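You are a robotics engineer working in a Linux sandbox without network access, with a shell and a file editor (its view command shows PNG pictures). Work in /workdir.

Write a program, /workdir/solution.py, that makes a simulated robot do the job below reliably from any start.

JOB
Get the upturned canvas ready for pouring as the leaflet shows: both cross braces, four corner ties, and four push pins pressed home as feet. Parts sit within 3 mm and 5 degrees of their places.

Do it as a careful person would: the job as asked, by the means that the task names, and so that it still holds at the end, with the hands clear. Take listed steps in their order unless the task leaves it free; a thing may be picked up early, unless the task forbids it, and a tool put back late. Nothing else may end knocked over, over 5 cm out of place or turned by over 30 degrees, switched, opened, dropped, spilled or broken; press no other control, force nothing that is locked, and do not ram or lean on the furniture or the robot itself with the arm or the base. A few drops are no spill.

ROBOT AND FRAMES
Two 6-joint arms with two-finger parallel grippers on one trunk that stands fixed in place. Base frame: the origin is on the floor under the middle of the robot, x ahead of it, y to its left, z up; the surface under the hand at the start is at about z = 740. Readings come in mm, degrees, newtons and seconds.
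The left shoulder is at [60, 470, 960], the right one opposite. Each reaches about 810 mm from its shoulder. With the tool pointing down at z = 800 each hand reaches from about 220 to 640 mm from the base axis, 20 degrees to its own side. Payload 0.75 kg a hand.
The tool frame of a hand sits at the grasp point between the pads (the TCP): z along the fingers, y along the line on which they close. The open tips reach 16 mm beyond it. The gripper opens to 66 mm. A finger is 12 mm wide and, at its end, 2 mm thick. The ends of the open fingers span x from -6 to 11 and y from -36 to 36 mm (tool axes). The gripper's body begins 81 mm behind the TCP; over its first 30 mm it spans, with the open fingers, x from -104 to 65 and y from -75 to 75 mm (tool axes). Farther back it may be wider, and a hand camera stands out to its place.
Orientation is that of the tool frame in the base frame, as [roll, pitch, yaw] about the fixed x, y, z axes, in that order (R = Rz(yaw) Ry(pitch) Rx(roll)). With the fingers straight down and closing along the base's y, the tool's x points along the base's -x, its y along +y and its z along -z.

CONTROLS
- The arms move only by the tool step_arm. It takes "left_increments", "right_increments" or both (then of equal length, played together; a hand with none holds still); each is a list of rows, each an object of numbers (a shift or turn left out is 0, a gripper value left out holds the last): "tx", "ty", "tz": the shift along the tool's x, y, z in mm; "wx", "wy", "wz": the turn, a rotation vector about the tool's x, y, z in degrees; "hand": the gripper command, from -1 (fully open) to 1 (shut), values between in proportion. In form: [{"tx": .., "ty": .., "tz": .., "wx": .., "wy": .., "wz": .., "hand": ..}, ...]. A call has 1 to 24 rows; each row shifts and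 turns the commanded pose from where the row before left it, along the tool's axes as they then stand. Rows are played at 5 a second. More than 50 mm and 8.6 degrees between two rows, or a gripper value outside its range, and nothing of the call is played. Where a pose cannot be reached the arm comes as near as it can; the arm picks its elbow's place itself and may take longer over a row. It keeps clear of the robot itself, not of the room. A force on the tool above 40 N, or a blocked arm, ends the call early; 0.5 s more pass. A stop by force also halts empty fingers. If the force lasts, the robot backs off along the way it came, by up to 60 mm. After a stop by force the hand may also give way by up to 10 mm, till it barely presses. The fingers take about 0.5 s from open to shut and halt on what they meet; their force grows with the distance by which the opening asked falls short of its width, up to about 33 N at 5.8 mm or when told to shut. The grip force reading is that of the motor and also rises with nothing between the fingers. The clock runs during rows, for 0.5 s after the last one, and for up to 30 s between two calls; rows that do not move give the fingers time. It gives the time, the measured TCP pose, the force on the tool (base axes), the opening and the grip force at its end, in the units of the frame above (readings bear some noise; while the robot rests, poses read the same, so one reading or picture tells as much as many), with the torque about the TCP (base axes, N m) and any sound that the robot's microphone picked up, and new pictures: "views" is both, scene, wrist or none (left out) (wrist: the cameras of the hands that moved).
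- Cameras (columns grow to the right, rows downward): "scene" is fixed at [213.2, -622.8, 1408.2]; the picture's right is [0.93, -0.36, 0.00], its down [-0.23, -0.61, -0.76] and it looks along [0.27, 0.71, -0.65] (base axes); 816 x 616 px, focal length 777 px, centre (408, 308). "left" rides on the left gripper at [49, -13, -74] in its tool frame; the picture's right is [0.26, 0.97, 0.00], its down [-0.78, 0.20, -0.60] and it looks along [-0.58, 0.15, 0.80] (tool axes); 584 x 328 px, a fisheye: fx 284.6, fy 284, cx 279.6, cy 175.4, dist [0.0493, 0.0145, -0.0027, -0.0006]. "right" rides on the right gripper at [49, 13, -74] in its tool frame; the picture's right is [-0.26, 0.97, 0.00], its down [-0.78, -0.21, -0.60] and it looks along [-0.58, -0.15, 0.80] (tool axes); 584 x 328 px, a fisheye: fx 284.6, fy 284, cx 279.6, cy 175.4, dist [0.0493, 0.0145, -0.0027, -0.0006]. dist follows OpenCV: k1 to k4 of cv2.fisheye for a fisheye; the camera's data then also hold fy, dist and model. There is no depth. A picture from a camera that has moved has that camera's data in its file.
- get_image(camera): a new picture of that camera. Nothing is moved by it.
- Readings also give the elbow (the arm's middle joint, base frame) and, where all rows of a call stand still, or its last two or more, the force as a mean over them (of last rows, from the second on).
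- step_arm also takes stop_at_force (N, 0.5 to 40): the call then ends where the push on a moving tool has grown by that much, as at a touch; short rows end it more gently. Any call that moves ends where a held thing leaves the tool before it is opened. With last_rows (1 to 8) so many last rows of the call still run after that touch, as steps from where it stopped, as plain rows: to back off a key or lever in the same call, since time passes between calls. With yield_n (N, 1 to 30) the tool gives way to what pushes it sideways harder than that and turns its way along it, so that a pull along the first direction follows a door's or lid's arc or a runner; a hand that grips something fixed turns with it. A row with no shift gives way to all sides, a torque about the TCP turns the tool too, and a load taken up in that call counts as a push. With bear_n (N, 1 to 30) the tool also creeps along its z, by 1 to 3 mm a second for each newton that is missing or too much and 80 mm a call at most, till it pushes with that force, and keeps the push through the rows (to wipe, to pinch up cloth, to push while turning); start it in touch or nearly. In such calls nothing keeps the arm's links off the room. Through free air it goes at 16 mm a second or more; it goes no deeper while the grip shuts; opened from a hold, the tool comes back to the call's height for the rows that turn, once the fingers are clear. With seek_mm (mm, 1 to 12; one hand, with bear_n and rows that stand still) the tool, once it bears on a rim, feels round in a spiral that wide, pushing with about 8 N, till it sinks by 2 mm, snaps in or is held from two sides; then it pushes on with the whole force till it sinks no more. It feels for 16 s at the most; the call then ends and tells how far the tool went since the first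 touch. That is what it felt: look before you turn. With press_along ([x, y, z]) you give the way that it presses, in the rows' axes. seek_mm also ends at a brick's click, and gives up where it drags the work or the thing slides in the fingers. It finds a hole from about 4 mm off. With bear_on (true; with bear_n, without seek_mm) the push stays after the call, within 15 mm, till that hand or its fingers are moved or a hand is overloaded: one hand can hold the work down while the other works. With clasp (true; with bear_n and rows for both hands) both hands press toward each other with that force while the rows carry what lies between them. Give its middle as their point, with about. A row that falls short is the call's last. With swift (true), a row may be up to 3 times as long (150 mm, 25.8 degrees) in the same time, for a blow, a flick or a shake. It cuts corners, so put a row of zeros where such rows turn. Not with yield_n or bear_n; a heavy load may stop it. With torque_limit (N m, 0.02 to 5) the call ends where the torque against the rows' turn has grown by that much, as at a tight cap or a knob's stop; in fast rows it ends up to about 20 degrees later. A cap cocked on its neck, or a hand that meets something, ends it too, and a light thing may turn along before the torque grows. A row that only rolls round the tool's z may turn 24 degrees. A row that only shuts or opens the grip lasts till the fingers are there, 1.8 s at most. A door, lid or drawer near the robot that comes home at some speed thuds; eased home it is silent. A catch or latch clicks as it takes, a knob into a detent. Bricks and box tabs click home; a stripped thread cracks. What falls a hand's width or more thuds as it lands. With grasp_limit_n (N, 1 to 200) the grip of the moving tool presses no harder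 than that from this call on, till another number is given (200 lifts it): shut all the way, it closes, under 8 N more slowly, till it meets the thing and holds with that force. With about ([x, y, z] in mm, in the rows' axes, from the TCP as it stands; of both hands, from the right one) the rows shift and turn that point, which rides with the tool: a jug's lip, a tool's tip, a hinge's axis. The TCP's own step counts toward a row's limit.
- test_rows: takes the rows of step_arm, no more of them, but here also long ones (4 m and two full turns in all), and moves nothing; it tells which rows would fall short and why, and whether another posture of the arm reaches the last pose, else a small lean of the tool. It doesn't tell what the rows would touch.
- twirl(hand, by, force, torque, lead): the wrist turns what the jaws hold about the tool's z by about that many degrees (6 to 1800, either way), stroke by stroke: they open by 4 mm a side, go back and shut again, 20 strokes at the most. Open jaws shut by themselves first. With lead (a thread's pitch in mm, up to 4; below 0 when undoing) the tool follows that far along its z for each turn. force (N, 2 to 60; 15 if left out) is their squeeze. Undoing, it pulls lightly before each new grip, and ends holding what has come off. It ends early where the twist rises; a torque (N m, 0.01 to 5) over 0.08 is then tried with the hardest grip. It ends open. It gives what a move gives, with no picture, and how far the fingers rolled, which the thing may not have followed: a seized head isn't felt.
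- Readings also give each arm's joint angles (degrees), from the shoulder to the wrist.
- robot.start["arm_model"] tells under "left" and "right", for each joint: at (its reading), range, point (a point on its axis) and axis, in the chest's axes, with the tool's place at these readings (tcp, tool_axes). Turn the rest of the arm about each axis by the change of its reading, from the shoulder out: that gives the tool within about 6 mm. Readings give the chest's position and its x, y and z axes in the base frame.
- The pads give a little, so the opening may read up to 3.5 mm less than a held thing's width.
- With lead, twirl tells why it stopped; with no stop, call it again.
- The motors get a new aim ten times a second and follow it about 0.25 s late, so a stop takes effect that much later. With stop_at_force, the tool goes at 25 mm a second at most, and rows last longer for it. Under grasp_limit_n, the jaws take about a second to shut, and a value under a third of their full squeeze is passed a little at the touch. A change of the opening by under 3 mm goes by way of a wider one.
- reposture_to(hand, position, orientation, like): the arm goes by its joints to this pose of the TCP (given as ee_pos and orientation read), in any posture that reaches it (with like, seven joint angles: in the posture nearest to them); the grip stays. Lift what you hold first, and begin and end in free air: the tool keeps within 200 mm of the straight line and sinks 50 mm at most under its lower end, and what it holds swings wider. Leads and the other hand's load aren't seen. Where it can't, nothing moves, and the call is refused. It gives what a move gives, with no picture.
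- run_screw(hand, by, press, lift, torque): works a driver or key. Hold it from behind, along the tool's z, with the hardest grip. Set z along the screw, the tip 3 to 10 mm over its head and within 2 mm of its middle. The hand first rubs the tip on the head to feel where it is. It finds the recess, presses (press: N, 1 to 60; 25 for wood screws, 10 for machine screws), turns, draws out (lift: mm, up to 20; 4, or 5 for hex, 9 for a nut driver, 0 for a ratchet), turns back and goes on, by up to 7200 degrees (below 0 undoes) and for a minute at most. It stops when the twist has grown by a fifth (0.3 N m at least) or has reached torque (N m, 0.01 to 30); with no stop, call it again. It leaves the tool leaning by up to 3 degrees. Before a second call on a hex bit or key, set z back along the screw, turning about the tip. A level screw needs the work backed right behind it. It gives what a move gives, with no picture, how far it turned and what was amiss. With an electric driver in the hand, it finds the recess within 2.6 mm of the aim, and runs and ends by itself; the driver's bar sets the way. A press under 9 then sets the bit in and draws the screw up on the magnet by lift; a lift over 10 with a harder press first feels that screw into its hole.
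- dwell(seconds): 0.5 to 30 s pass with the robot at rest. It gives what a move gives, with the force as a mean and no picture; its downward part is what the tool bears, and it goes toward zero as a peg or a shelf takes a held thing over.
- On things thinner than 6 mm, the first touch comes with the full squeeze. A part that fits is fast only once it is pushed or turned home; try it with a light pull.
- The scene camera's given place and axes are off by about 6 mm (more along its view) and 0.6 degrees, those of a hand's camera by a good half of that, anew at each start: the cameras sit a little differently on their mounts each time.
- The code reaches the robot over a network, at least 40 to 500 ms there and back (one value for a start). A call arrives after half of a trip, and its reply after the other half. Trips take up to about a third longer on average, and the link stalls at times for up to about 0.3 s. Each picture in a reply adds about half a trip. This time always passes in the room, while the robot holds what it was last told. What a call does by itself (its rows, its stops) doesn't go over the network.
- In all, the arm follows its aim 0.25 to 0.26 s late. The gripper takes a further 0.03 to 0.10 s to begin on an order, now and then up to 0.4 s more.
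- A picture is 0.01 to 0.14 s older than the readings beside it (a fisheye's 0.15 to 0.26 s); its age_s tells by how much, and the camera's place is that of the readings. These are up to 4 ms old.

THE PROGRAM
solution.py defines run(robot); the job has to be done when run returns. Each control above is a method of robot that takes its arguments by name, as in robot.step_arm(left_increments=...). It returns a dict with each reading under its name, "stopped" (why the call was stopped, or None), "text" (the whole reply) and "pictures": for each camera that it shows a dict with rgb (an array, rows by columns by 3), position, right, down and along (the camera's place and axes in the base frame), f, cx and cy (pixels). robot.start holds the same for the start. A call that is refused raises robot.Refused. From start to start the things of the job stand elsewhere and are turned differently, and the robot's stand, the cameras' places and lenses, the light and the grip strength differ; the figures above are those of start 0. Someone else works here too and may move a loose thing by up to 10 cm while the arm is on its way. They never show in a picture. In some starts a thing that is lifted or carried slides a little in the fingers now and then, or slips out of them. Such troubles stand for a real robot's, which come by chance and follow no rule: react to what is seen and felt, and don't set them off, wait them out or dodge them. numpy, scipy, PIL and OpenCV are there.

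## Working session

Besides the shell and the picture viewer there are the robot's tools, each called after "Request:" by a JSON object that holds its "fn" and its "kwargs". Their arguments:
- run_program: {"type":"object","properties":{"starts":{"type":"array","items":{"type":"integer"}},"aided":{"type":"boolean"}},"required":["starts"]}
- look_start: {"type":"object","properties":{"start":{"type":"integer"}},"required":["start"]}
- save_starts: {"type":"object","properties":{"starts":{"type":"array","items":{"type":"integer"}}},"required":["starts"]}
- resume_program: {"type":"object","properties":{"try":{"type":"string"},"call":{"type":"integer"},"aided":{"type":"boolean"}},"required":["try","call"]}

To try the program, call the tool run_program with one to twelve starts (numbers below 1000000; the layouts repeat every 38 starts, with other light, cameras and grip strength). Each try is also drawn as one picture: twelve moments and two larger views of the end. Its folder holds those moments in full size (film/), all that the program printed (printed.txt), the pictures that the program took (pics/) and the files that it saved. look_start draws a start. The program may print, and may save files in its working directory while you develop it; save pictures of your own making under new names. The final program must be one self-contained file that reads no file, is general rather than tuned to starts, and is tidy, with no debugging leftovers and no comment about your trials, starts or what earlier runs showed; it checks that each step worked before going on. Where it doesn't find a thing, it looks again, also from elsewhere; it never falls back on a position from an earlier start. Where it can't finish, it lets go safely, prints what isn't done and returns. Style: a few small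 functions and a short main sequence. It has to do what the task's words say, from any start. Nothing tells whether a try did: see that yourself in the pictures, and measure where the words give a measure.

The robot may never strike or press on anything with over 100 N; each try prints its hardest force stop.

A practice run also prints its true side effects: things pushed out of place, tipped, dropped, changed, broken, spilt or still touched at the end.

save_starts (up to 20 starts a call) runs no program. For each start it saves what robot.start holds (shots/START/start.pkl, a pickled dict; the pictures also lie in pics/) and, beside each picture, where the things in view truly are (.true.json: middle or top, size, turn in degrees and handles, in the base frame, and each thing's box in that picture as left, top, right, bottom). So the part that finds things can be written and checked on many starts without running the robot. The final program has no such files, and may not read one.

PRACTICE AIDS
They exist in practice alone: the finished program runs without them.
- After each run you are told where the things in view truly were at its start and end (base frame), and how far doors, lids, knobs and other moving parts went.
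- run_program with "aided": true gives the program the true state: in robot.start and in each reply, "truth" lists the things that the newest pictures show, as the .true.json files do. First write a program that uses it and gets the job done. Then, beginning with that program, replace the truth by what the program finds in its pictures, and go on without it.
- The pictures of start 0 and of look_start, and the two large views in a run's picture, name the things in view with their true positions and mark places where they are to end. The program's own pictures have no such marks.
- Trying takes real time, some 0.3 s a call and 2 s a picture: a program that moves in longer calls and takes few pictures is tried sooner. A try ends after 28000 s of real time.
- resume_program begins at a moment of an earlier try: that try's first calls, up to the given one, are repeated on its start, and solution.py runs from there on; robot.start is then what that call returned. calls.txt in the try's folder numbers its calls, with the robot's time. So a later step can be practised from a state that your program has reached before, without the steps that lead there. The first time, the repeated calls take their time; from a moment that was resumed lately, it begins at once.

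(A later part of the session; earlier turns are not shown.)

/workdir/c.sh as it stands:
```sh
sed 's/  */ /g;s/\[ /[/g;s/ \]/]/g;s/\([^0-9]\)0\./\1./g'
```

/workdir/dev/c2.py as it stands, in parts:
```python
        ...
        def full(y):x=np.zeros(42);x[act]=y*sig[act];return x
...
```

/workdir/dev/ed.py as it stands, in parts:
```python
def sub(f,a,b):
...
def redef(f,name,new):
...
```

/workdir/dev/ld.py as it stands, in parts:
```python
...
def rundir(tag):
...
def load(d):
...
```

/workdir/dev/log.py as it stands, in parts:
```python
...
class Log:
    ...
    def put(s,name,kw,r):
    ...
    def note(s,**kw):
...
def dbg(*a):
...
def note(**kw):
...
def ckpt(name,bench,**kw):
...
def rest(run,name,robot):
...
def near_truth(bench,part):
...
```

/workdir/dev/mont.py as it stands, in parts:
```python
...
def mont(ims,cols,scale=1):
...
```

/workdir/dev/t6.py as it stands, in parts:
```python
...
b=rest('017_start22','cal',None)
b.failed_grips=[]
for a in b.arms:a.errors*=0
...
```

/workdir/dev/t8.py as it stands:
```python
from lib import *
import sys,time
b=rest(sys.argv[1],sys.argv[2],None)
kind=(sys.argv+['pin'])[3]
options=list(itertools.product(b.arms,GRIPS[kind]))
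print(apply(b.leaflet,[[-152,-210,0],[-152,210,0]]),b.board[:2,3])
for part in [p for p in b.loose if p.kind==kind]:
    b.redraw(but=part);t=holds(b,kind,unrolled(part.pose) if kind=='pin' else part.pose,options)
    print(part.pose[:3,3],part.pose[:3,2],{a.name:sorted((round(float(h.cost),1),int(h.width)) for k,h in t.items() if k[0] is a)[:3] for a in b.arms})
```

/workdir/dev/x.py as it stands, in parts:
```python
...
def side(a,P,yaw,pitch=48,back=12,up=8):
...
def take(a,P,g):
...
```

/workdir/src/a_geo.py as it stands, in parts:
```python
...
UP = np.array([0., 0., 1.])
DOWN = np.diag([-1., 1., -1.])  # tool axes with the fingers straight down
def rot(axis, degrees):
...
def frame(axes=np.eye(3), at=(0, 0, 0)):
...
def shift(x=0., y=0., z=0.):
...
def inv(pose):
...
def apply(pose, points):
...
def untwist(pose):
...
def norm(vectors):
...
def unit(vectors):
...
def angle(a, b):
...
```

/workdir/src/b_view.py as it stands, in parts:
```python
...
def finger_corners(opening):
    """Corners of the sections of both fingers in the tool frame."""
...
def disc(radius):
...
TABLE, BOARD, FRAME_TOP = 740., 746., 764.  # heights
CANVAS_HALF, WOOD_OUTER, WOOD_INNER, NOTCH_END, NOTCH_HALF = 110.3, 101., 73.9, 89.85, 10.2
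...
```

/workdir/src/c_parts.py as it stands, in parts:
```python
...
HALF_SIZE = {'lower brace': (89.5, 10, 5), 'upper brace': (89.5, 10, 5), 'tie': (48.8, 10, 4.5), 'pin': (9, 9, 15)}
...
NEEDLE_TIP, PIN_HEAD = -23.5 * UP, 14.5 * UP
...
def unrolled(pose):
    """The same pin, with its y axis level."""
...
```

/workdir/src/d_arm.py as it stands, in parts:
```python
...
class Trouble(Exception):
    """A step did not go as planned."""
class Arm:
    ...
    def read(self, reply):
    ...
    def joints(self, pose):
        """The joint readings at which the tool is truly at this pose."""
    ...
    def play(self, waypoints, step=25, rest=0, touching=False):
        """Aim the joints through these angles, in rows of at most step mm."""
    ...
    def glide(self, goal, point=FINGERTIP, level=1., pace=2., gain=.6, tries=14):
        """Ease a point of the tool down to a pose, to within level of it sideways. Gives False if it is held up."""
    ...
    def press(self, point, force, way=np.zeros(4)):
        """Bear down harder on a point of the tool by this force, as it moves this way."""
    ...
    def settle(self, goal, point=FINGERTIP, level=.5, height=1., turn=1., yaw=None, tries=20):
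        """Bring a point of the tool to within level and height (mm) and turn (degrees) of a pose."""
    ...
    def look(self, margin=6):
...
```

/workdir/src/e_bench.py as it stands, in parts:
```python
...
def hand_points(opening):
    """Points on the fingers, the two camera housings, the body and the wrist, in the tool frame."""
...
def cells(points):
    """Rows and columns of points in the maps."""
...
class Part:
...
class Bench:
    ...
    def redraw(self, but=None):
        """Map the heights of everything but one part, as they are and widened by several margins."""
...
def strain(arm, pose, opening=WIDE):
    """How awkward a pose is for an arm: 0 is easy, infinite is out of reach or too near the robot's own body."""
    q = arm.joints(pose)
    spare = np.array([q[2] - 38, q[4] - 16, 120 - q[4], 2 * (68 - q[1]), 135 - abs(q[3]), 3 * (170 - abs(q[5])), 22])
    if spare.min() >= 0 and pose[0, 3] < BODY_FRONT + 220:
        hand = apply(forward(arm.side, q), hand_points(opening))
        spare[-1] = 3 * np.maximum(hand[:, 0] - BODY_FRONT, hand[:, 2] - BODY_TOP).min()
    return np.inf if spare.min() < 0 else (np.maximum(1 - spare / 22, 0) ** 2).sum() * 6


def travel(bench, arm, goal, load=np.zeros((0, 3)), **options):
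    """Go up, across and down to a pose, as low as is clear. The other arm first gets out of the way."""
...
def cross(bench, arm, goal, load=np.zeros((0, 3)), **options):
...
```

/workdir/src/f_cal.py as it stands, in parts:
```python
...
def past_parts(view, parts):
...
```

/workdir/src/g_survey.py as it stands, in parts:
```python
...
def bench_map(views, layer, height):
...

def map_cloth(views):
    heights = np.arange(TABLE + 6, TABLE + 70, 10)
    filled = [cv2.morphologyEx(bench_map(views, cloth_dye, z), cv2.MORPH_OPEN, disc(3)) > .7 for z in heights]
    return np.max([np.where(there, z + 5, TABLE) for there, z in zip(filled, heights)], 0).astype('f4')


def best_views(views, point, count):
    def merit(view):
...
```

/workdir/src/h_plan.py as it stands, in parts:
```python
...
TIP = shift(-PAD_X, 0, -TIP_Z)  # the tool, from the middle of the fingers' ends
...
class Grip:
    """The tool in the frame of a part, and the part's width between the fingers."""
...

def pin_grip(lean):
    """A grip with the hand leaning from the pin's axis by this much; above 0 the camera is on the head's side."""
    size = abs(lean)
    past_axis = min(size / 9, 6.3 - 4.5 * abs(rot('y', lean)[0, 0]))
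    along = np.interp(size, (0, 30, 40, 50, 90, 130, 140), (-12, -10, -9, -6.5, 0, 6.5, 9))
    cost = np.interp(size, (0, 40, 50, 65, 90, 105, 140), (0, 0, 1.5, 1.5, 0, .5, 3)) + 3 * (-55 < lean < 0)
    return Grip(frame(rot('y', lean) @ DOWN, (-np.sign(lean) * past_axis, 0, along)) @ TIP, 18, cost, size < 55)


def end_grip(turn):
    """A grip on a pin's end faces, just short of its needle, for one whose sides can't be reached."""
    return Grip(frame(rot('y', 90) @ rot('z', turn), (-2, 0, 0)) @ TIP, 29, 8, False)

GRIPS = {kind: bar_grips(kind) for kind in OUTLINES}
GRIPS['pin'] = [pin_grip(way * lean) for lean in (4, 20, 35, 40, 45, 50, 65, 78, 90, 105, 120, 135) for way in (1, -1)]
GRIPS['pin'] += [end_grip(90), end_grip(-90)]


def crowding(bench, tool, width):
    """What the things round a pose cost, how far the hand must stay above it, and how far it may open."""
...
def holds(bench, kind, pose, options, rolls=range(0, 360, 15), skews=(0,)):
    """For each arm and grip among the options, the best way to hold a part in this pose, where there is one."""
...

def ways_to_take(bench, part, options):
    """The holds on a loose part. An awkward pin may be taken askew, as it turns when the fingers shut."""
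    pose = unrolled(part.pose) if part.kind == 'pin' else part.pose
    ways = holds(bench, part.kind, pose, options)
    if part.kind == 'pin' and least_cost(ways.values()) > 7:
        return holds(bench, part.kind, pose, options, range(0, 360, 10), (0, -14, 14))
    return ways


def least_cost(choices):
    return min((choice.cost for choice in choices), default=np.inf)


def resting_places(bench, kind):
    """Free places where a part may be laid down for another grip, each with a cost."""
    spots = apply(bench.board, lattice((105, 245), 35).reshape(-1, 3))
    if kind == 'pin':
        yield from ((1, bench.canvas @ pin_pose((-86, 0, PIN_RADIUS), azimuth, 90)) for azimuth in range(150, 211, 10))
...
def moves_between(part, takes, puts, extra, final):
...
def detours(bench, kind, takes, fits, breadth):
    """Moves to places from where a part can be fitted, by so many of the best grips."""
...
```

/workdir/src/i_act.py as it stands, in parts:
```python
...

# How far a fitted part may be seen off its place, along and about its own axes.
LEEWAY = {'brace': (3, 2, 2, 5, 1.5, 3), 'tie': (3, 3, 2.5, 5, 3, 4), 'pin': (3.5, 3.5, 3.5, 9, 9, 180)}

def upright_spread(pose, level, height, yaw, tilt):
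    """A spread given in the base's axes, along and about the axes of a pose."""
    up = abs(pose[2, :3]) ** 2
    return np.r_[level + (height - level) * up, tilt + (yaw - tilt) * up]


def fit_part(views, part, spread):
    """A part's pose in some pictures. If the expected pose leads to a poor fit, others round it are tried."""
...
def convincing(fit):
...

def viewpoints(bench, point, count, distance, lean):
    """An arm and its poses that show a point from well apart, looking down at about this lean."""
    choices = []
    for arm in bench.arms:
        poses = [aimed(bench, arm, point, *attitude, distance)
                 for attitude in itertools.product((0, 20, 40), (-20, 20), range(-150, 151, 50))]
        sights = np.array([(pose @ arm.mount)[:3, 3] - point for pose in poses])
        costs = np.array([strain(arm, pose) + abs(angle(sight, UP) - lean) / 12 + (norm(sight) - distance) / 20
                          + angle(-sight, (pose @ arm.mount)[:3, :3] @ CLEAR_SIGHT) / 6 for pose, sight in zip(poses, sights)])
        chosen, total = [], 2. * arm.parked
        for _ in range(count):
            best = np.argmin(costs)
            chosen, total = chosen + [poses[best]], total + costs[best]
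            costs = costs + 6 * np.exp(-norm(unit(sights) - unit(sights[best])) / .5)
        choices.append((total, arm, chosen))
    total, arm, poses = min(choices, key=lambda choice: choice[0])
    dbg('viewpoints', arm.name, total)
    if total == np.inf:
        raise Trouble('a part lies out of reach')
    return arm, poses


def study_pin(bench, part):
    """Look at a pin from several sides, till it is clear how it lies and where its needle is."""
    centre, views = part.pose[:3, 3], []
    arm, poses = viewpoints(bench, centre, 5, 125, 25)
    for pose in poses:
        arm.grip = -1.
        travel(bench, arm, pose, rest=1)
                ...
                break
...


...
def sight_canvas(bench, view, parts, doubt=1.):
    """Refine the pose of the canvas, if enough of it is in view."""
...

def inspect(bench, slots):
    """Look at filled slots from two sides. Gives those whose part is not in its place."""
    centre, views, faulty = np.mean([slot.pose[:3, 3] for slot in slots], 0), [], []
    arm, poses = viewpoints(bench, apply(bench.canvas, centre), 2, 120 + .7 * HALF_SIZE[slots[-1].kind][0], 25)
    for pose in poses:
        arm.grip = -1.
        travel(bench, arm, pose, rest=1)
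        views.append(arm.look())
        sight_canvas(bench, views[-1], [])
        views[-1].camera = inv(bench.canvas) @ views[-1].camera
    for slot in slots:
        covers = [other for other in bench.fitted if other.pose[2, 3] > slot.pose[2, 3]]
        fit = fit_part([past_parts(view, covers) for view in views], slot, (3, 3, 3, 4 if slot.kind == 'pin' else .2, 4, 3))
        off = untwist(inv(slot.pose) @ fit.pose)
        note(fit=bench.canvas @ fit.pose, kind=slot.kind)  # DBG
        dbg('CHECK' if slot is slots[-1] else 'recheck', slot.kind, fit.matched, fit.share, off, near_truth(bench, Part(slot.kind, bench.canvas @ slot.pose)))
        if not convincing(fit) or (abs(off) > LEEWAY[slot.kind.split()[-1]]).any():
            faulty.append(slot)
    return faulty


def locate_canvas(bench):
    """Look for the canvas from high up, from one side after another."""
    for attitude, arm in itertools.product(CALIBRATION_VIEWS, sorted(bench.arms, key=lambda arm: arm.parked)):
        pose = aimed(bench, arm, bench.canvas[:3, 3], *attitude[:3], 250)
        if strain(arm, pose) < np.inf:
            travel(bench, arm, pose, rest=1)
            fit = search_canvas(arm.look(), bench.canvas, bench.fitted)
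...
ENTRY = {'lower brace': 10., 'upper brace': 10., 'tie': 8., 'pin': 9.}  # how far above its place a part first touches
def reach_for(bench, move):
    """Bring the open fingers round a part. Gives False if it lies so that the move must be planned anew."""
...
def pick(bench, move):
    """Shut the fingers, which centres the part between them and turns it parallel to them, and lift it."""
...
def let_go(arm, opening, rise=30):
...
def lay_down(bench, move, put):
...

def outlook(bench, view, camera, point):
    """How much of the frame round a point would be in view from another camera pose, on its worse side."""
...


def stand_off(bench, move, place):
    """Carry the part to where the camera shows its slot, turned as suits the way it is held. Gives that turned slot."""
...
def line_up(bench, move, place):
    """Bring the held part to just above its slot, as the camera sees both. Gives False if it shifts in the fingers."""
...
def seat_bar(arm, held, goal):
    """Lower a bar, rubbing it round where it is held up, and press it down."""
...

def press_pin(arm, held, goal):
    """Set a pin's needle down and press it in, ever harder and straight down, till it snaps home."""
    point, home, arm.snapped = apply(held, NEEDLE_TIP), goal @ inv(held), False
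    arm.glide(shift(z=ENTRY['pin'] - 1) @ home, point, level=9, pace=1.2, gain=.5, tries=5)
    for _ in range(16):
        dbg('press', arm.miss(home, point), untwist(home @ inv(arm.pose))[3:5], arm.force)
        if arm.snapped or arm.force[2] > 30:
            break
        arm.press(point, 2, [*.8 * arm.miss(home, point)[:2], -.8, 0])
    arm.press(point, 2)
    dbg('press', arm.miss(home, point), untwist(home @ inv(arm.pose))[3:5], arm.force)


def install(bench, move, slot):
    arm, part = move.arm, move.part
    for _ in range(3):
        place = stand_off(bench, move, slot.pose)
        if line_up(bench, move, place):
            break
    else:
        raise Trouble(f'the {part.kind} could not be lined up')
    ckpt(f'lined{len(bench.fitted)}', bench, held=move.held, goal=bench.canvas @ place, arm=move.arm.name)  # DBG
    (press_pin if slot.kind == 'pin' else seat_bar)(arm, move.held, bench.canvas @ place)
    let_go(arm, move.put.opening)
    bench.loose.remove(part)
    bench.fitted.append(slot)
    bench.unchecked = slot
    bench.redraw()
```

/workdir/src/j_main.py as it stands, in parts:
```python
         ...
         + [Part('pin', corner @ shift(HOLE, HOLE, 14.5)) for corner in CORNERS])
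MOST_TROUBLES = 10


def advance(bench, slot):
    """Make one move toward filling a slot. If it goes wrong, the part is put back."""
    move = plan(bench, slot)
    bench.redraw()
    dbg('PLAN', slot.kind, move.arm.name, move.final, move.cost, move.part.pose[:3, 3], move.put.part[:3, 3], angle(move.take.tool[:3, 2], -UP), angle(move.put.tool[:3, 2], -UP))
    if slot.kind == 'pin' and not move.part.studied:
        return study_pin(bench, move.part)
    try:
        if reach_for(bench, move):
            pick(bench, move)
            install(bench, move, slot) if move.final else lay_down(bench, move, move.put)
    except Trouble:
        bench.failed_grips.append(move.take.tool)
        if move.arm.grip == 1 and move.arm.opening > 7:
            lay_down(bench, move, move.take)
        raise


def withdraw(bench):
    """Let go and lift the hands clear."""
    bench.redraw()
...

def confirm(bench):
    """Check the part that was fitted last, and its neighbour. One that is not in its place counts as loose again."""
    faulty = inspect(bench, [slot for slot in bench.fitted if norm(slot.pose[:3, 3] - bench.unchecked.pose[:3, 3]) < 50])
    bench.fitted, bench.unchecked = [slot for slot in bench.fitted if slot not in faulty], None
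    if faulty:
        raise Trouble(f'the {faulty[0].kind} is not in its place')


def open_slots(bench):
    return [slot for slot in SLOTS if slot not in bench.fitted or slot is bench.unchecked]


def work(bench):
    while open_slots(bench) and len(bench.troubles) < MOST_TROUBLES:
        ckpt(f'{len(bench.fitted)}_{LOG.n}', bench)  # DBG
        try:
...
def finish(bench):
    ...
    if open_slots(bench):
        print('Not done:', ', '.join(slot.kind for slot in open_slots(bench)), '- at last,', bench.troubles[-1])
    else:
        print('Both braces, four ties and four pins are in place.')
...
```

View /workdir/tmp/a.jpg

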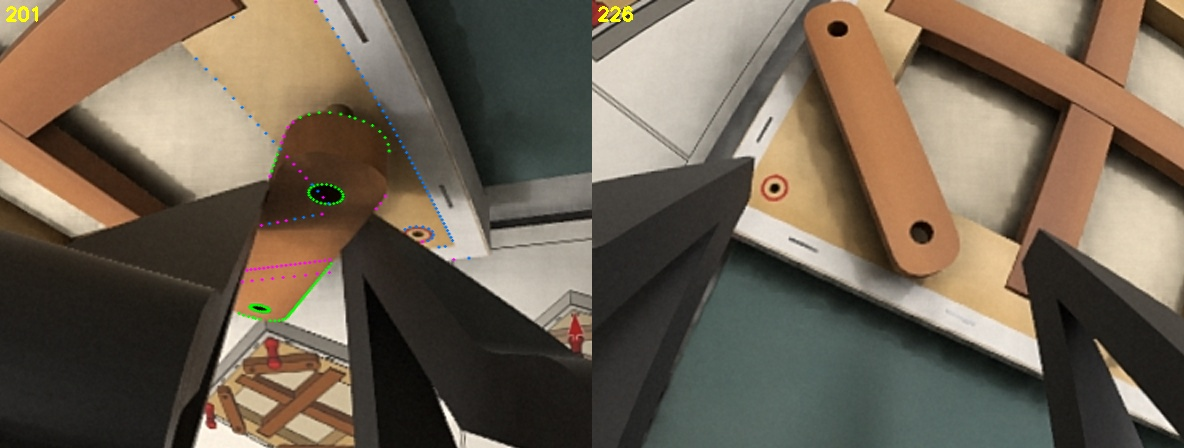

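```bash
cd /workdir/dev && sed -i 's/int(h.width)/int(h.grip.width)/;s/t=holds(b,kind,unrolled(part.pose) if kind==.pin. else part.pose,options)/t=ways_to_take(b,part,options)/' t8.py && cat > why.py <<'E'
from lib import *
import sys
ims=[]
for a in sys.argv[1:]:
    run,ck,kind=a.split(':');b=rest(run,ck,None);part=[p for p in b.loose if p.kind==kind][0];b.redraw(but=part);R=[]
    pose=unrolled(part.pose) if kind=='pin' else part.pose
    for skew,roll,arm,g in itertools.product((0,-14,14) if kind=='pin' else (0,),range(0,360,10) if kind=='pin' else (0,180),b.arms,GRIPS[kind]):
        t=pose@frame(rot('z',roll));tool=frame(rot('z',skew)@t[:3,:3],t[:3,3])@g.tool
        if tool[2,2]>-.55 or abs(tool[2,1])>.55:continue
        s=strain(arm,tool,36)
        if s==np.inf:continue
        H=hand_points(g.width+4);P=apply(tool,H);f=H[:,2]>-30
        d=np.where(f,1.3-(P[:,2]-b.heights[0][cells(P)]),3-(P[:,2]-b.heights[2][cells(P)]));i=d.argmax()
        R.append((round(float(d[i]),1),arm.name,g.width,skew,round(float(s),1),str(tool[:3,2].round(2)),str(H[i].round()),str(P[i].round())))
    print(a,part.pose[:3,3],len(R))
    for r in sorted(R)[:3]:print(*r)
    im=cv2.applyColorMap(np.clip((b.heights[0]-740)*4,0,255).astype('u1').T[::-1,::-1].copy(),cv2.COLORMAP_JET);ims.append(im)
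cv2.imwrite('../tmp/a.jpg',mont(ims,3))
E
python3 why.py 024_start25:5_315:tie "024_start25:6_3??:pin" "024_start6:6_3??:pin" | ../c.sh; python3 t8.py 024_start6 6_3?? | ../c.sh | head -3; python3 t8.py 024_start25 6_3?? | ../c.sh | head -3; python3 - <<'E'
from lib import *
for s in (25,6):
  print([t for e in load(rundir('024_start%d'%s)) if 'r' in e for t in e['r'].get('truth') or [] if 'leaf' in t['name']][:1])
E
```

```text
024_start25:5_315:tie [598.47 -239.41 749.89] 38
14.7 right 20.0 0 7.7 [-. . -1.] [27. -31. -36.] [629. -250. 799.]
18.0 right 20.0 0 8.0 [-. . -1.] [26. 24. -33.] [623. -197. 796.]
21.2 right 20.0 0 2.5 [. .14 -.99] [-21. 30. -33.] [628. -249. 793.]
024_start25:6_3??:pin [635.56 57.9 748.33] 12
5.7 left 18 14 8.1 [.46 -.51 -.73] [-6. 17. 6.] [618. 59. 742.]
5.7 left 18 14 8.6 [.46 -.51 -.73] [11. -17. 6.] [618. 59. 742.]
6.5 left 18 14 7.9 [.46 -.58 -.67] [11. -17. 6.] [619. 58. 741.]
024_start6:6_3??:pin [591.43 78.59 747.64] 64
5.9 left 29 0 9.6 [.33 -.09 -.94] [-7. 17. 2.] [573. 66. 759.]
6.3 left 29 14 2.8 [.5 -.01 -.87] [-9. 17. -1.] [572. 62. 759.]
6.3 left 29 14 3.7 [.5 -.01 -.87] [14. -17. -1.] [572. 62. 759.]
[[611. -244. 740.]
 [611. 176. 740.]] [442. .]
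[591.43 78.59 747.64] [-.26 -.97 .01] {'left': [(21.8, 29), (22.7, 29)], 'right': []}
[[663.12 -286.46 740.]
 [659.46 133.52 740.]] [486. -44.]
[635.56 57.9 748.33] [-.1 1. .01] {'left': [], 'right': []}
[{'name': 'leaflet', 'centre': [743.0, -76.0, 873.0], 'size': [420.0, 193.0, 265.0], 'yaw': -90.0, 'tilt': 0, 'foot_top_z': [740.0, 1005.0]}]
[{'name': 'leaflet', 'centre': [699.0, -26.0, 873.0], 'size': [420.0, 193.0, 265.0], 'yaw': -90.0, 'tilt': 0, 'foot_top_z': [740.0, 1005.0]}]
```

View /workdir/tmp/a.jpg

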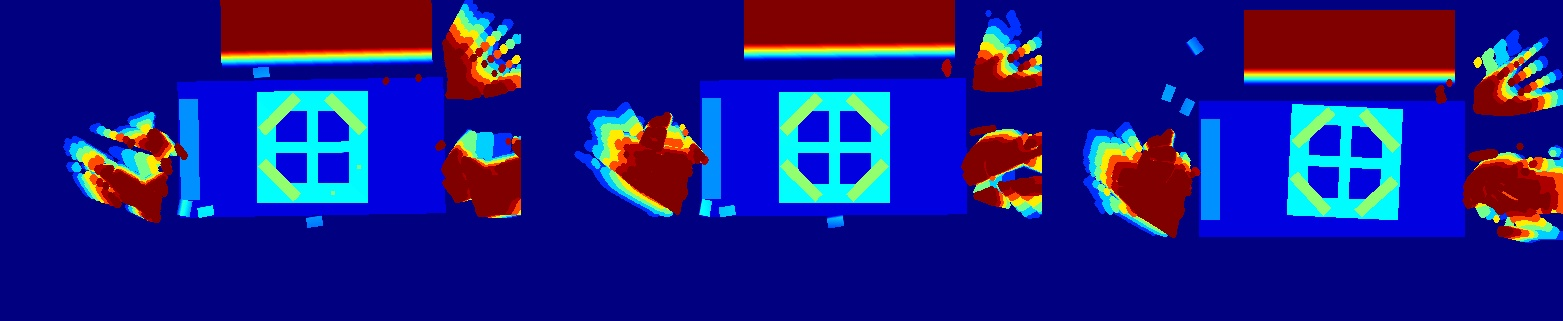

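```bash
cd /workdir/dev && python3 - <<'E' | ../c.sh
from lib import *
s=pickle.load(open('/workdir/shots/0/start.pkl','rb'))
print([(j.get('at'),j.get('range')) for j in s['arm_model']['left']['joints']] if 'joints' in s['arm_model']['left'] else s['arm_model']['left'].keys())
a=Arm(type('R',(),dict(start=s))(),'left');print(a.q)
b=rest('024_start25','6_3??',None);part=[p for p in b.loose if p.kind=='pin'][0];b.redraw(but=part);R=[];pose=unrolled(part.pose)
for skew,roll,arm,g in itertools.product((0,-14,14,-25,25),range(0,360,5),b.arms[:1],GRIPS['pin']):
    t=pose@frame(rot('z',roll));tool=frame(rot('z',skew)@t[:3,:3],t[:3,3])@g.tool
    if tool[2,2]>-.45 or abs(tool[2,1])>.55:continue
    q=arm.joints(tool)
    if q[2]<20:continue
    c,lift,o=crowding(b,tool,g.width+abs(skew)//4)
    if c<np.inf:R.append((abs(skew),-round(q[2]),g.width,round(c),round(lift,1),str(tool[:3,2].round(2)),str(q.round())))
for k in (0,14,25):
  for w in (18,29):
    for r in sorted(r for r in R if r[0]==k and r[2]==w)[:2]:print(*r)
E
```

```text
dict_keys(['at', 'range', 'point', 'axis', 'slides', 'tcp', 'tool_axes'])
[-49.57 3.17 81.62 -.02 96.41 -49.46]
14 -42 18 19 5.0 [.32 -.75 -.58] [-27. 72. 42. -62. 38. 88.]
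14 -38 18 15 4.3 [.31 -.69 -.65] [-28. 72. 38. -49. 40. 76.]
14 -36 29 11 1.1 [.64 -.08 -.77] [-42. 71. 36. 32. 45. 128.]
14 -33 29 10 1.1 [.64 -.08 -.77] [-42. 72. 33. 31. 46. -50.]
25 -46 18 17 3.2 [.37 -.72 -.58] [-28. 70. 46. -63. 33. 75.]
25 -45 18 15 2.8 [.39 -.65 -.65] [-30. 69. 45. -49. 32. 65.]
25 -45 29 14 4.8 [.61 -.2 -.77] [-40. 66. 45. 25. 34. 143.]
25 -43 29 14 4.8 [.61 -.2 -.77] [-40. 67. 43. 24. 36. -36.]
```

```bash
cd /workdir/dev && cat > tilt.py <<'E'
from lib import *
import sys,re
R=[]
for d in sorted(sum((glob.glob(f'/workdir/runs/{a}*') for a in sys.argv[1].split(',')),[])):
    L=load(d);pose={e['n']:e['pose'] for e in L if 'h' in e};P=[]
    for l in open(d+'/dbg.txt'):
        w=l.split();num=lambda s:[float(x) for x in re.findall(r'-?\d+\.\d*',s)]
        if len(w)<4:continue
        if w[2]=='PLAN':P=[];snap=0
        if w[2]=='held' and not P:op=float(w[3])
        if w[2]=='press':P.append(num(l.split('press')[1]));n=int(w[0])
        if 'snap' in l:snap=len(P)
        if w[2]=='CHECK' and w[3]=='pin' and snap:
            off=num(l.split('[')[1])[:6];T=pose[n];Q=[e['fit'] for e in L if e.get('kind')=='pin' and e['n']==int(w[0])][0];C=[e['fit'] for e in L if e.get('kind')=='canvas' and e['n']==int(w[0])][0]
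            f=unit(T[:3,2]*[1,1,0]);s=np.cross(UP,f);z=Q[:3,2]-C[:3,2];P=np.array(P);k=min(snap,len(P)-1)
            R.append([op,angle(T[:3,2],-UP),int(d.split('start')[-1]),*np.degrees([z@f,z@s]),-P[k-2,:2]@f[:2],-P[k-2,:2]@s[:2],-P[k,:2]@f[:2],-P[k,:2]@s[:2],-P[k,4:6]@s[:2],P[k-1,2],P[k,2],P[k,-1]]);snap=0
R=np.array(R);np.set_printoptions(precision=1)
print('open lean start tiltF tiltS preF preS atF atS toolF z-1 z F')
for m in (R[:,0]>15,R[:,0]<15):
    if len(sys.argv)>2:print(R[m&(norm(R[:,3:5])>float(sys.argv[2]))])
    print(m.sum(),R[m].mean(0),'\n',R[m].std(0))
E
python3 tilt.py 024 2.2 | ../c.sh
```

```text
open lean start tiltF tiltS preF preS atF atS toolF z-1 z F
[[16.6 40.5 18. -2.7 -.7 .6 -.1 -1.2 -. -.2 -4. -.1 14.6]
 [16.5 39.4 22. -3.5 .2 -.7 .6 -1.3 .7 .6 -4. -1.3 15.1]
 [16.5 42.7 22. -3.1 1.8 -.4 .5 -.1 .6 -.2 -8.3 -5.1 16.]
 [16.6 42.7 29. -3.7 .5 .7 .3 -.9 .3 1. -5.1 -1.9 13.2]
 [16.4 36.6 33. -2.8 -.4 1. .3 -. .3 1.2 -4.2 -.8 15.1]
 [16.4 40.6 6. -3.5 .6 -.2 .7 .1 .4 -1. -4.3 -1.2 13.3]
 [16.8 39.5 7. 2.4 -.2 -.4 -.2 -.4 -.1 1.2 3.3 3.5 25.5]]
21 [16.4 39.1 18.4 -1.2 .1 .1 .3 -.3 .1 .2 -4. -.9 15.6] 
 [.2 4.9 8.8 1.6 .6 .5 .4 .6 .5 .7 2.1 1.5 2.7]
[[12.5 24.5 7. -.9 -3.8 .6 -.5 .8 -.1 .4 -3.1 -.2 15.5]]
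18 [12.6 39.9 23.6 -.1 -.1 .2 . -. -. .2 -4. -.2 14.8] 
 [.4 9.2 8.1 .6 1. .3 .4 .5 .5 .8 .6 .5 1.8]
```

```bash
cd /workdir/dev && cat > /tmp/e.py <<'E'
from ed import *
redef('g','map_cloth','''
def map_cloth(views):
    """The height of the cloths: how far up from the table all views show their dye."""
    filled = [cv2.morphologyEx(bench_map(views, cloth_dye, TABLE + z), cv2.MORPH_OPEN, disc(3)) > .7 for z in range(6, 50, 10)]
    filled[0] = cv2.dilate(filled[0].astype('u1'), disc(2)) > 0
    return (TABLE + 10 * np.cumprod(filled, 0).sum(0)).astype('f4')
''')
redef('h','pin_grip','''
def pin_grip(lean):
    """A grip with the hand leaning from the pin's axis by this much; above 0 the camera is on the head's side.

    Up to 40 degrees the pads lie on both flanges. Beyond that they lie in the waist, which bears a push better.
    """
    size = abs(lean)
    past_axis = min(size / 9, 6.3 - 4.5 * abs(rot('y', lean)[0, 0]))
    along = np.interp(size, (0, 40, 45, 50, 90, 130, 140), (-12, -10.8, -7.2, -6.4, 0, 6.5, 9))
    cost = np.interp(size, (0, 35, 40, 45, 50, 65, 90, 105, 140), (1, 2.5, 3.5, 2.5, 0, 1.5, 0, .5, 3)) + 4 * (-55 < lean < 0)
    return Grip(frame(rot('y', lean) @ DOWN, (-np.sign(lean) * past_axis, 0, along)) @ TIP, 18, cost, size < 55)
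''')
sub('h','''GRIPS['pin'] += [end_grip(90), end_grip(-90)]
''','''GRIPS['pin'] += [end_grip(90), end_grip(-90)]
ON_HEAD = [Grip(frame(rot('y', lean) @ DOWN, PIN_HEAD) @ shift(-np.clip(lean / 3, -4.5, 4.5)) @ TIP, 0, abs(lean) / 8)
           for lean in (-36, -24, -12, 0, 12, 24)]  # shut fingertips on a pin's head
''')
redef('h','ways_to_take','''
def ways_to_take(bench, part, options):
    """The holds on a loose part. An awkward pin may be taken askew, as it turns when the fingers shut."""
    if part.kind != 'pin':
        return holds(bench, part.kind, part.pose, options)
    ways = holds(bench, 'pin', unrolled(part.pose), options)
    for limit, skews in ((7, (0, -14, 14)), (99, (-26, 26))):
        if least_cost(ways.values()) > limit:
            ways = holds(bench, 'pin', unrolled(part.pose), options, range(0, 360, 10), skews)
    return ways


def hemmed_in(bench, part):
    """Whether a part lies so close behind the canvas that fitted pins would be in the way to it."""
    x, y, _ = apply(inv(bench.canvas), part.pose[:3, 3])
    return 0 < x < CANVAS_HALF + 90 and abs(y) < CANVAS_HALF + 70
''')
redef('h','plan','''
def moves_toward(bench, slot, parts):
    """Moves of these parts straight into a slot, and if none is easy, also to places that allow a better grip."""
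    takes, moves, options = {}, [], list(itertools.product(bench.arms, GRIPS[slot.kind]))
    for part in parts:
        bench.redraw(but=part)
        takes[part] = ways_to_take(bench, part, options)
        fits = holds(bench, slot.kind, bench.canvas @ slot.pose, [(arm, grip) for arm, grip in options if grip.can_fit])
        moves += moves_between(part, takes[part], fits, 0, True)
    for breadth, good_enough in ((8, 7), (40, 18)):
        if any(takes.values()) and least_cost(moves) > good_enough:
            moves += detours(bench, slot.kind, takes, fits, breadth)
    bench.redraw()
    return moves


def plan(bench, slot):
    parts = [part for part in bench.loose if part.kind == slot.kind]
    moves = moves_toward(bench, slot, [part for part in parts if hemmed_in(bench, part)]) or moves_toward(bench, slot, parts)
    if not moves:
        raise Trouble(f'no {slot.kind} can be ' + ('reached' if parts else 'found'))
    return min(moves, key=lambda move: move.cost)
''')
sub('e','2 * (68 - q[1])','2 * (69.5 - q[1])')
sub('i','def viewpoints(bench, point, count, distance, lean):','def viewpoints(bench, point, count, distance, axis=np.zeros(3)):')
sub('i','"""An arm and its poses that show a point from well apart, looking down at about this lean."""','"""An arm and its poses that look down on a point from well apart, across an axis."""')
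sub('i','abs(angle(sight, UP) - lean)','abs(angle(sight, UP) - 25)')
sub('i','''        chosen, total = [], 2. * arm.parked
''','''        chosen, total, bearings = [], 2. * arm.parked, unit(sights) - np.outer(unit(sights) @ axis, axis)
''')
sub('i','6 * np.exp(-norm(unit(sights) - unit(sights[best])) / .5)','8 * np.exp(-norm(bearings - bearings[best]) / .5)')
sub('i','viewpoints(bench, centre, 5, 125, 25)','viewpoints(bench, centre, 5, 125)')
s=open('/workdir/src/i_act.py').read();a=s.index('# How far a fitted part may');b=s.index('def upright_spread');open('/workdir/src/i_act.py','w').write(s[:a]+s[b:])
redef('i','inspect','''
def inspect(bench, slots):
    """Look at filled slots from two sides. Gives how far each part is off its place, along and about its axes."""
    centre, views, errors = np.mean([slot.pose[:3, 3] for slot in slots], 0), [], {}
    arm, poses = viewpoints(bench, apply(bench.canvas, centre), 2, 120 + .7 * HALF_SIZE[slots[-1].kind][0],
                            (bench.canvas @ slots[0].pose)[:3, 0])
    for pose in poses:
        arm.grip = -1.
        travel(bench, arm, pose, rest=1)
        views.append(arm.look())
        sight_canvas(bench, views[-1], [])
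        views[-1].camera = inv(bench.canvas) @ views[-1].camera
    for slot in slots:
        covers = [other for other in bench.fitted if other.pose[2, 3] > slot.pose[2, 3]]
        fit = fit_part([past_parts(view, covers) for view in views], slot, (3, 3, 3, 4 if slot.kind == 'pin' else .2, 4, 3))
        errors[slot] = untwist(inv(slot.pose) @ fit.pose) if convincing(fit) else np.full(6, np.inf)
        note(fit=bench.canvas @ fit.pose, kind=slot.kind)  # DBG
        dbg('CHECK' if slot is slots[-1] else 'recheck', slot.kind, fit.matched, fit.share, untwist(inv(slot.pose) @ fit.pose), near_truth(bench, Part(slot.kind, bench.canvas @ slot.pose)))
    return errors


def in_place(kind, error):
    """Whether a part with this error is home. A brace that lies flush can't be off lengthwise."""
    if kind == 'pin':
        return norm(error[:2]) < 2.6 and error[2] < 2.2 and norm(error[3:5]) < 5.3
    return (abs(error) < ((3, 3, 2.5, 5, 3, 4) if kind == 'tie' else (20, 2.5, 2, 5, 1.6, 3))).all()
''')
redef('i','press_pin','''
def press_pin(arm, held, goal):
    """Press a pin in, ever harder and straight down. Gives whether it was heard to snap home."""
    point, home, arm.snapped = apply(held, NEEDLE_TIP), goal @ inv(held), False
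    arm.glide(shift(z=ENTRY['pin'] - 1) @ home, point, level=9, pace=1.2, gain=.5, tries=5)
    for _ in range(18):
        miss = arm.miss(home, point)
        dbg('press', miss, untwist(home @ inv(arm.pose))[3:5], arm.force)
        if arm.snapped or arm.force[2] > 22 or miss[2] > 1.5:
            break
        arm.press(point, 2, [*.8 * miss[:2], -.8, 0])
    arm.press(point, 1.5)
    dbg('press', arm.miss(home, point), untwist(home @ inv(arm.pose))[3:5], arm.force)
    return arm.snapped


def press_head(bench, slot):
    """Press home a pin that stands proud, with the shut fingertips on its head."""
    ways = holds(bench, 'pin', bench.canvas @ slot.pose, list(itertools.product(bench.arms, ON_HEAD)))
    if not ways:
        raise Trouble('the head of a pin cannot be reached')
    arm, grip = min(ways, key=lambda key: ways[key].cost)
    place, arm.grip = inv(bench.canvas) @ ways[arm, grip].part, -1.
    travel(bench, arm, shift(z=45) @ ways[arm, grip].tool, rest=1)
    sight_canvas(bench, arm.look(), [], .9)
    arm.grip, above = 1., shift(z=12) @ bench.canvas @ place @ grip.tool
    arm.move(shift(z=12) @ above, 8)
    arm.settle(shift(z=12) @ above, level=1.5, height=5, tries=8)
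    arm.glide(above, pace=4, tries=9)
    press_pin(arm, inv(grip.tool), bench.canvas @ place)
    let_go(arm, 0)
''')
redef('i','install','''
def firmly_held(move):
    """Whether a part will bear being fitted. A pin must be held by both flanges, or be wedged aslant in its waist."""
    lean = angle(move.held[:3, 2], -UP)
    dbg('firm', move.arm.opening, lean)
    return move.part.kind != 'pin' or move.arm.opening > 15.9 or 11.7 < move.arm.opening < 13.8 and lean > 41


def install(bench, move, slot):
    arm, part = move.arm, move.part
    for _ in range(3):
        place = stand_off(bench, move, slot.pose)
        if line_up(bench, move, place) and firmly_held(move):
            break
    else:
        raise Trouble(f'the {part.kind} could not be lined up')
    ckpt(f'lined{len(bench.fitted)}', bench, held=move.held, goal=bench.canvas @ place, arm=move.arm.name)  # DBG
    if slot.kind != 'pin':
        seat_bar(arm, move.held, bench.canvas @ place)
    elif not press_pin(arm, move.held, bench.canvas @ place):
        arm.play([arm.q], touching=True)
        if (inv(bench.canvas @ place) @ arm.pose @ move.held)[2, 3] > 5:
            raise Trouble('the pin did not find its hole')
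    let_go(arm, move.put.opening)
    bench.loose.remove(part)
    bench.fitted.append(slot)
    bench.unchecked = slot
    bench.redraw()
''')
redef('j','advance','''
def advance(bench, slot):
    """Make one move toward filling a slot. If it goes wrong, the part is put back."""
    move = plan(bench, slot)
    dbg('PLAN', slot.kind, move.arm.name, move.final, move.cost, move.part.pose[:3, 3], move.put.part[:3, 3], angle(move.take.tool[:3, 2], -UP), angle(move.put.tool[:3, 2], -UP))
    if slot.kind == 'pin' and not move.part.studied:
        return study_pin(bench, move.part)
    try:
        if reach_for(bench, move):
            pick(bench, move)
            if not move.final:
                lay_down(bench, move, move.put)
            elif firmly_held(move):
                install(bench, move, slot)
            else:
                put_back(bench, move)
    except Trouble:
        put_back(bench, move)
        raise
''')
sub('i','''def outlook(''','''def put_back(bench, move):
    """Give up a move, and avoid its grip from now on."""
    bench.failed_grips.append(move.take.tool)
    move.part.studied = False
    if move.arm.grip == 1 and move.arm.opening > 7:
        lay_down(bench, move, move.take)


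def outlook(''')
redef('j','confirm','''
def confirm(bench):
    """Check the part that was fitted last, and the tie beside a pin. One that is not home counts as loose again."""
    last = bench.unchecked
    slots = [slot for slot in bench.fitted if 0 < norm(slot.pose[:3, 3] - last.pose[:3, 3]) < 50] + [last]
    errors = inspect(bench, slots)
    for _ in range(2):
        if last.kind == 'pin' and errors[last][2] > 1.8 and in_place('pin', errors[last] / [1.2, 1.2, 5, 2, 2, 1]):
            press_head(bench, last)
            errors = inspect(bench, slots)
    faulty = [slot for slot in slots if not in_place(slot.kind, errors[slot])]
    bench.fitted, bench.unchecked = [slot for slot in bench.fitted if slot not in faulty], None
    if faulty:
        raise Trouble(f'the {faulty[0].kind} is not in its place')
''')
sub('j','MOST_TROUBLES = 10','MOST_STEPS, MOST_TROUBLES = 130, 10')
sub('j','''    while open_slots(bench) and len(bench.troubles) < MOST_TROUBLES:
''','''    for _ in range(MOST_STEPS):
        if not open_slots(bench) or len(bench.troubles) == MOST_TROUBLES:
            return
''')
sub('j','''        print('Not done:', ', '.join(slot.kind for slot in open_slots(bench)), '- at last,', bench.troubles[-1])
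''','''        print('Not fitted:', ', '.join(slot.kind for slot in open_slots(bench)))
        print('What went wrong:', '; '.join(dict.fromkeys(bench.troubles)))
''')
E
python3 - < /tmp/e.py; python3 - <<'E' | ../c.sh
from lib import *
for g in ON_HEAD:
    P=apply(g.tool,finger_corners(0)[:,0].reshape(-1,3));print(P[P[:,2]<P[:,2].min()+.01].mean(0),end=' ')
E
python3 t8.py 024_start25 6_3?? | ../c.sh | head -2; sed -i 's/b.failed_grips=\[\]/b.failed_grips=[];b.unchecked=None/' t6.py; (OMP_NUM_THREADS=1 python3 t6.py 0 1 2 34 > ../tmp/t6a.txt 2>&1 &) ; OMP_NUM_THREADS=1 python3 t6.py 23 25 15 31  > ../tmp/t6b.txt 2>&1;  cat ../tmp/t6a.txt ../tmp/t6b.txt | cut -d' ' -f1,8-
```

```text
[-7.28 . 9.21] [-8.22 . 10.84] [-8.31 . 12.73] [. . 14.5] [8.31 . 12.73] [8.22 . 10.84] [[663.12 -286.46 740.]
 [659.46 133.52 740.]] [486. -44.]
0: l15/30:12@54>l40/50:2 l1/0:9@72>r40/50:1 l26/25:9@54>l40/50:1 l29/30:14@54>l45/45:3  28s
1: l41/50:2 r29/15:9@54>r40/50:0 l41/50:1 l1/0:7@54>l40/50:1  18s
2: l41/50:2 l1/0:6@54>r40/50:0 l41/50:6 l16/30:10@54>r40/50:2  23s
34: l13/50:8 l41/40:7@54>r40/50:1 l41/50:5 l14/15:8@54>r40/50:1  18s
23: l45/45:4 l1/0:7@54>r40/50:1 l14/15:6@54>l40/50:0 l30/0:15@54>r40/50:0  21s
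25: l40/20:43@54>l41/50:2 l0/0:8@54>r40/50:2 l41/50:0 r43/50:10  24s
15: l41/50:2 l14/15:9@72>r40/50:1 l14/15:10@54>l40/50:1 FAIL[]  18s
31: l30/0:18@54>l50/50:2 l0/0:9@72>r40/50:1 l30/20:15@54>l40/50:1 l1/20:16@72>r40/50:1  24s
```

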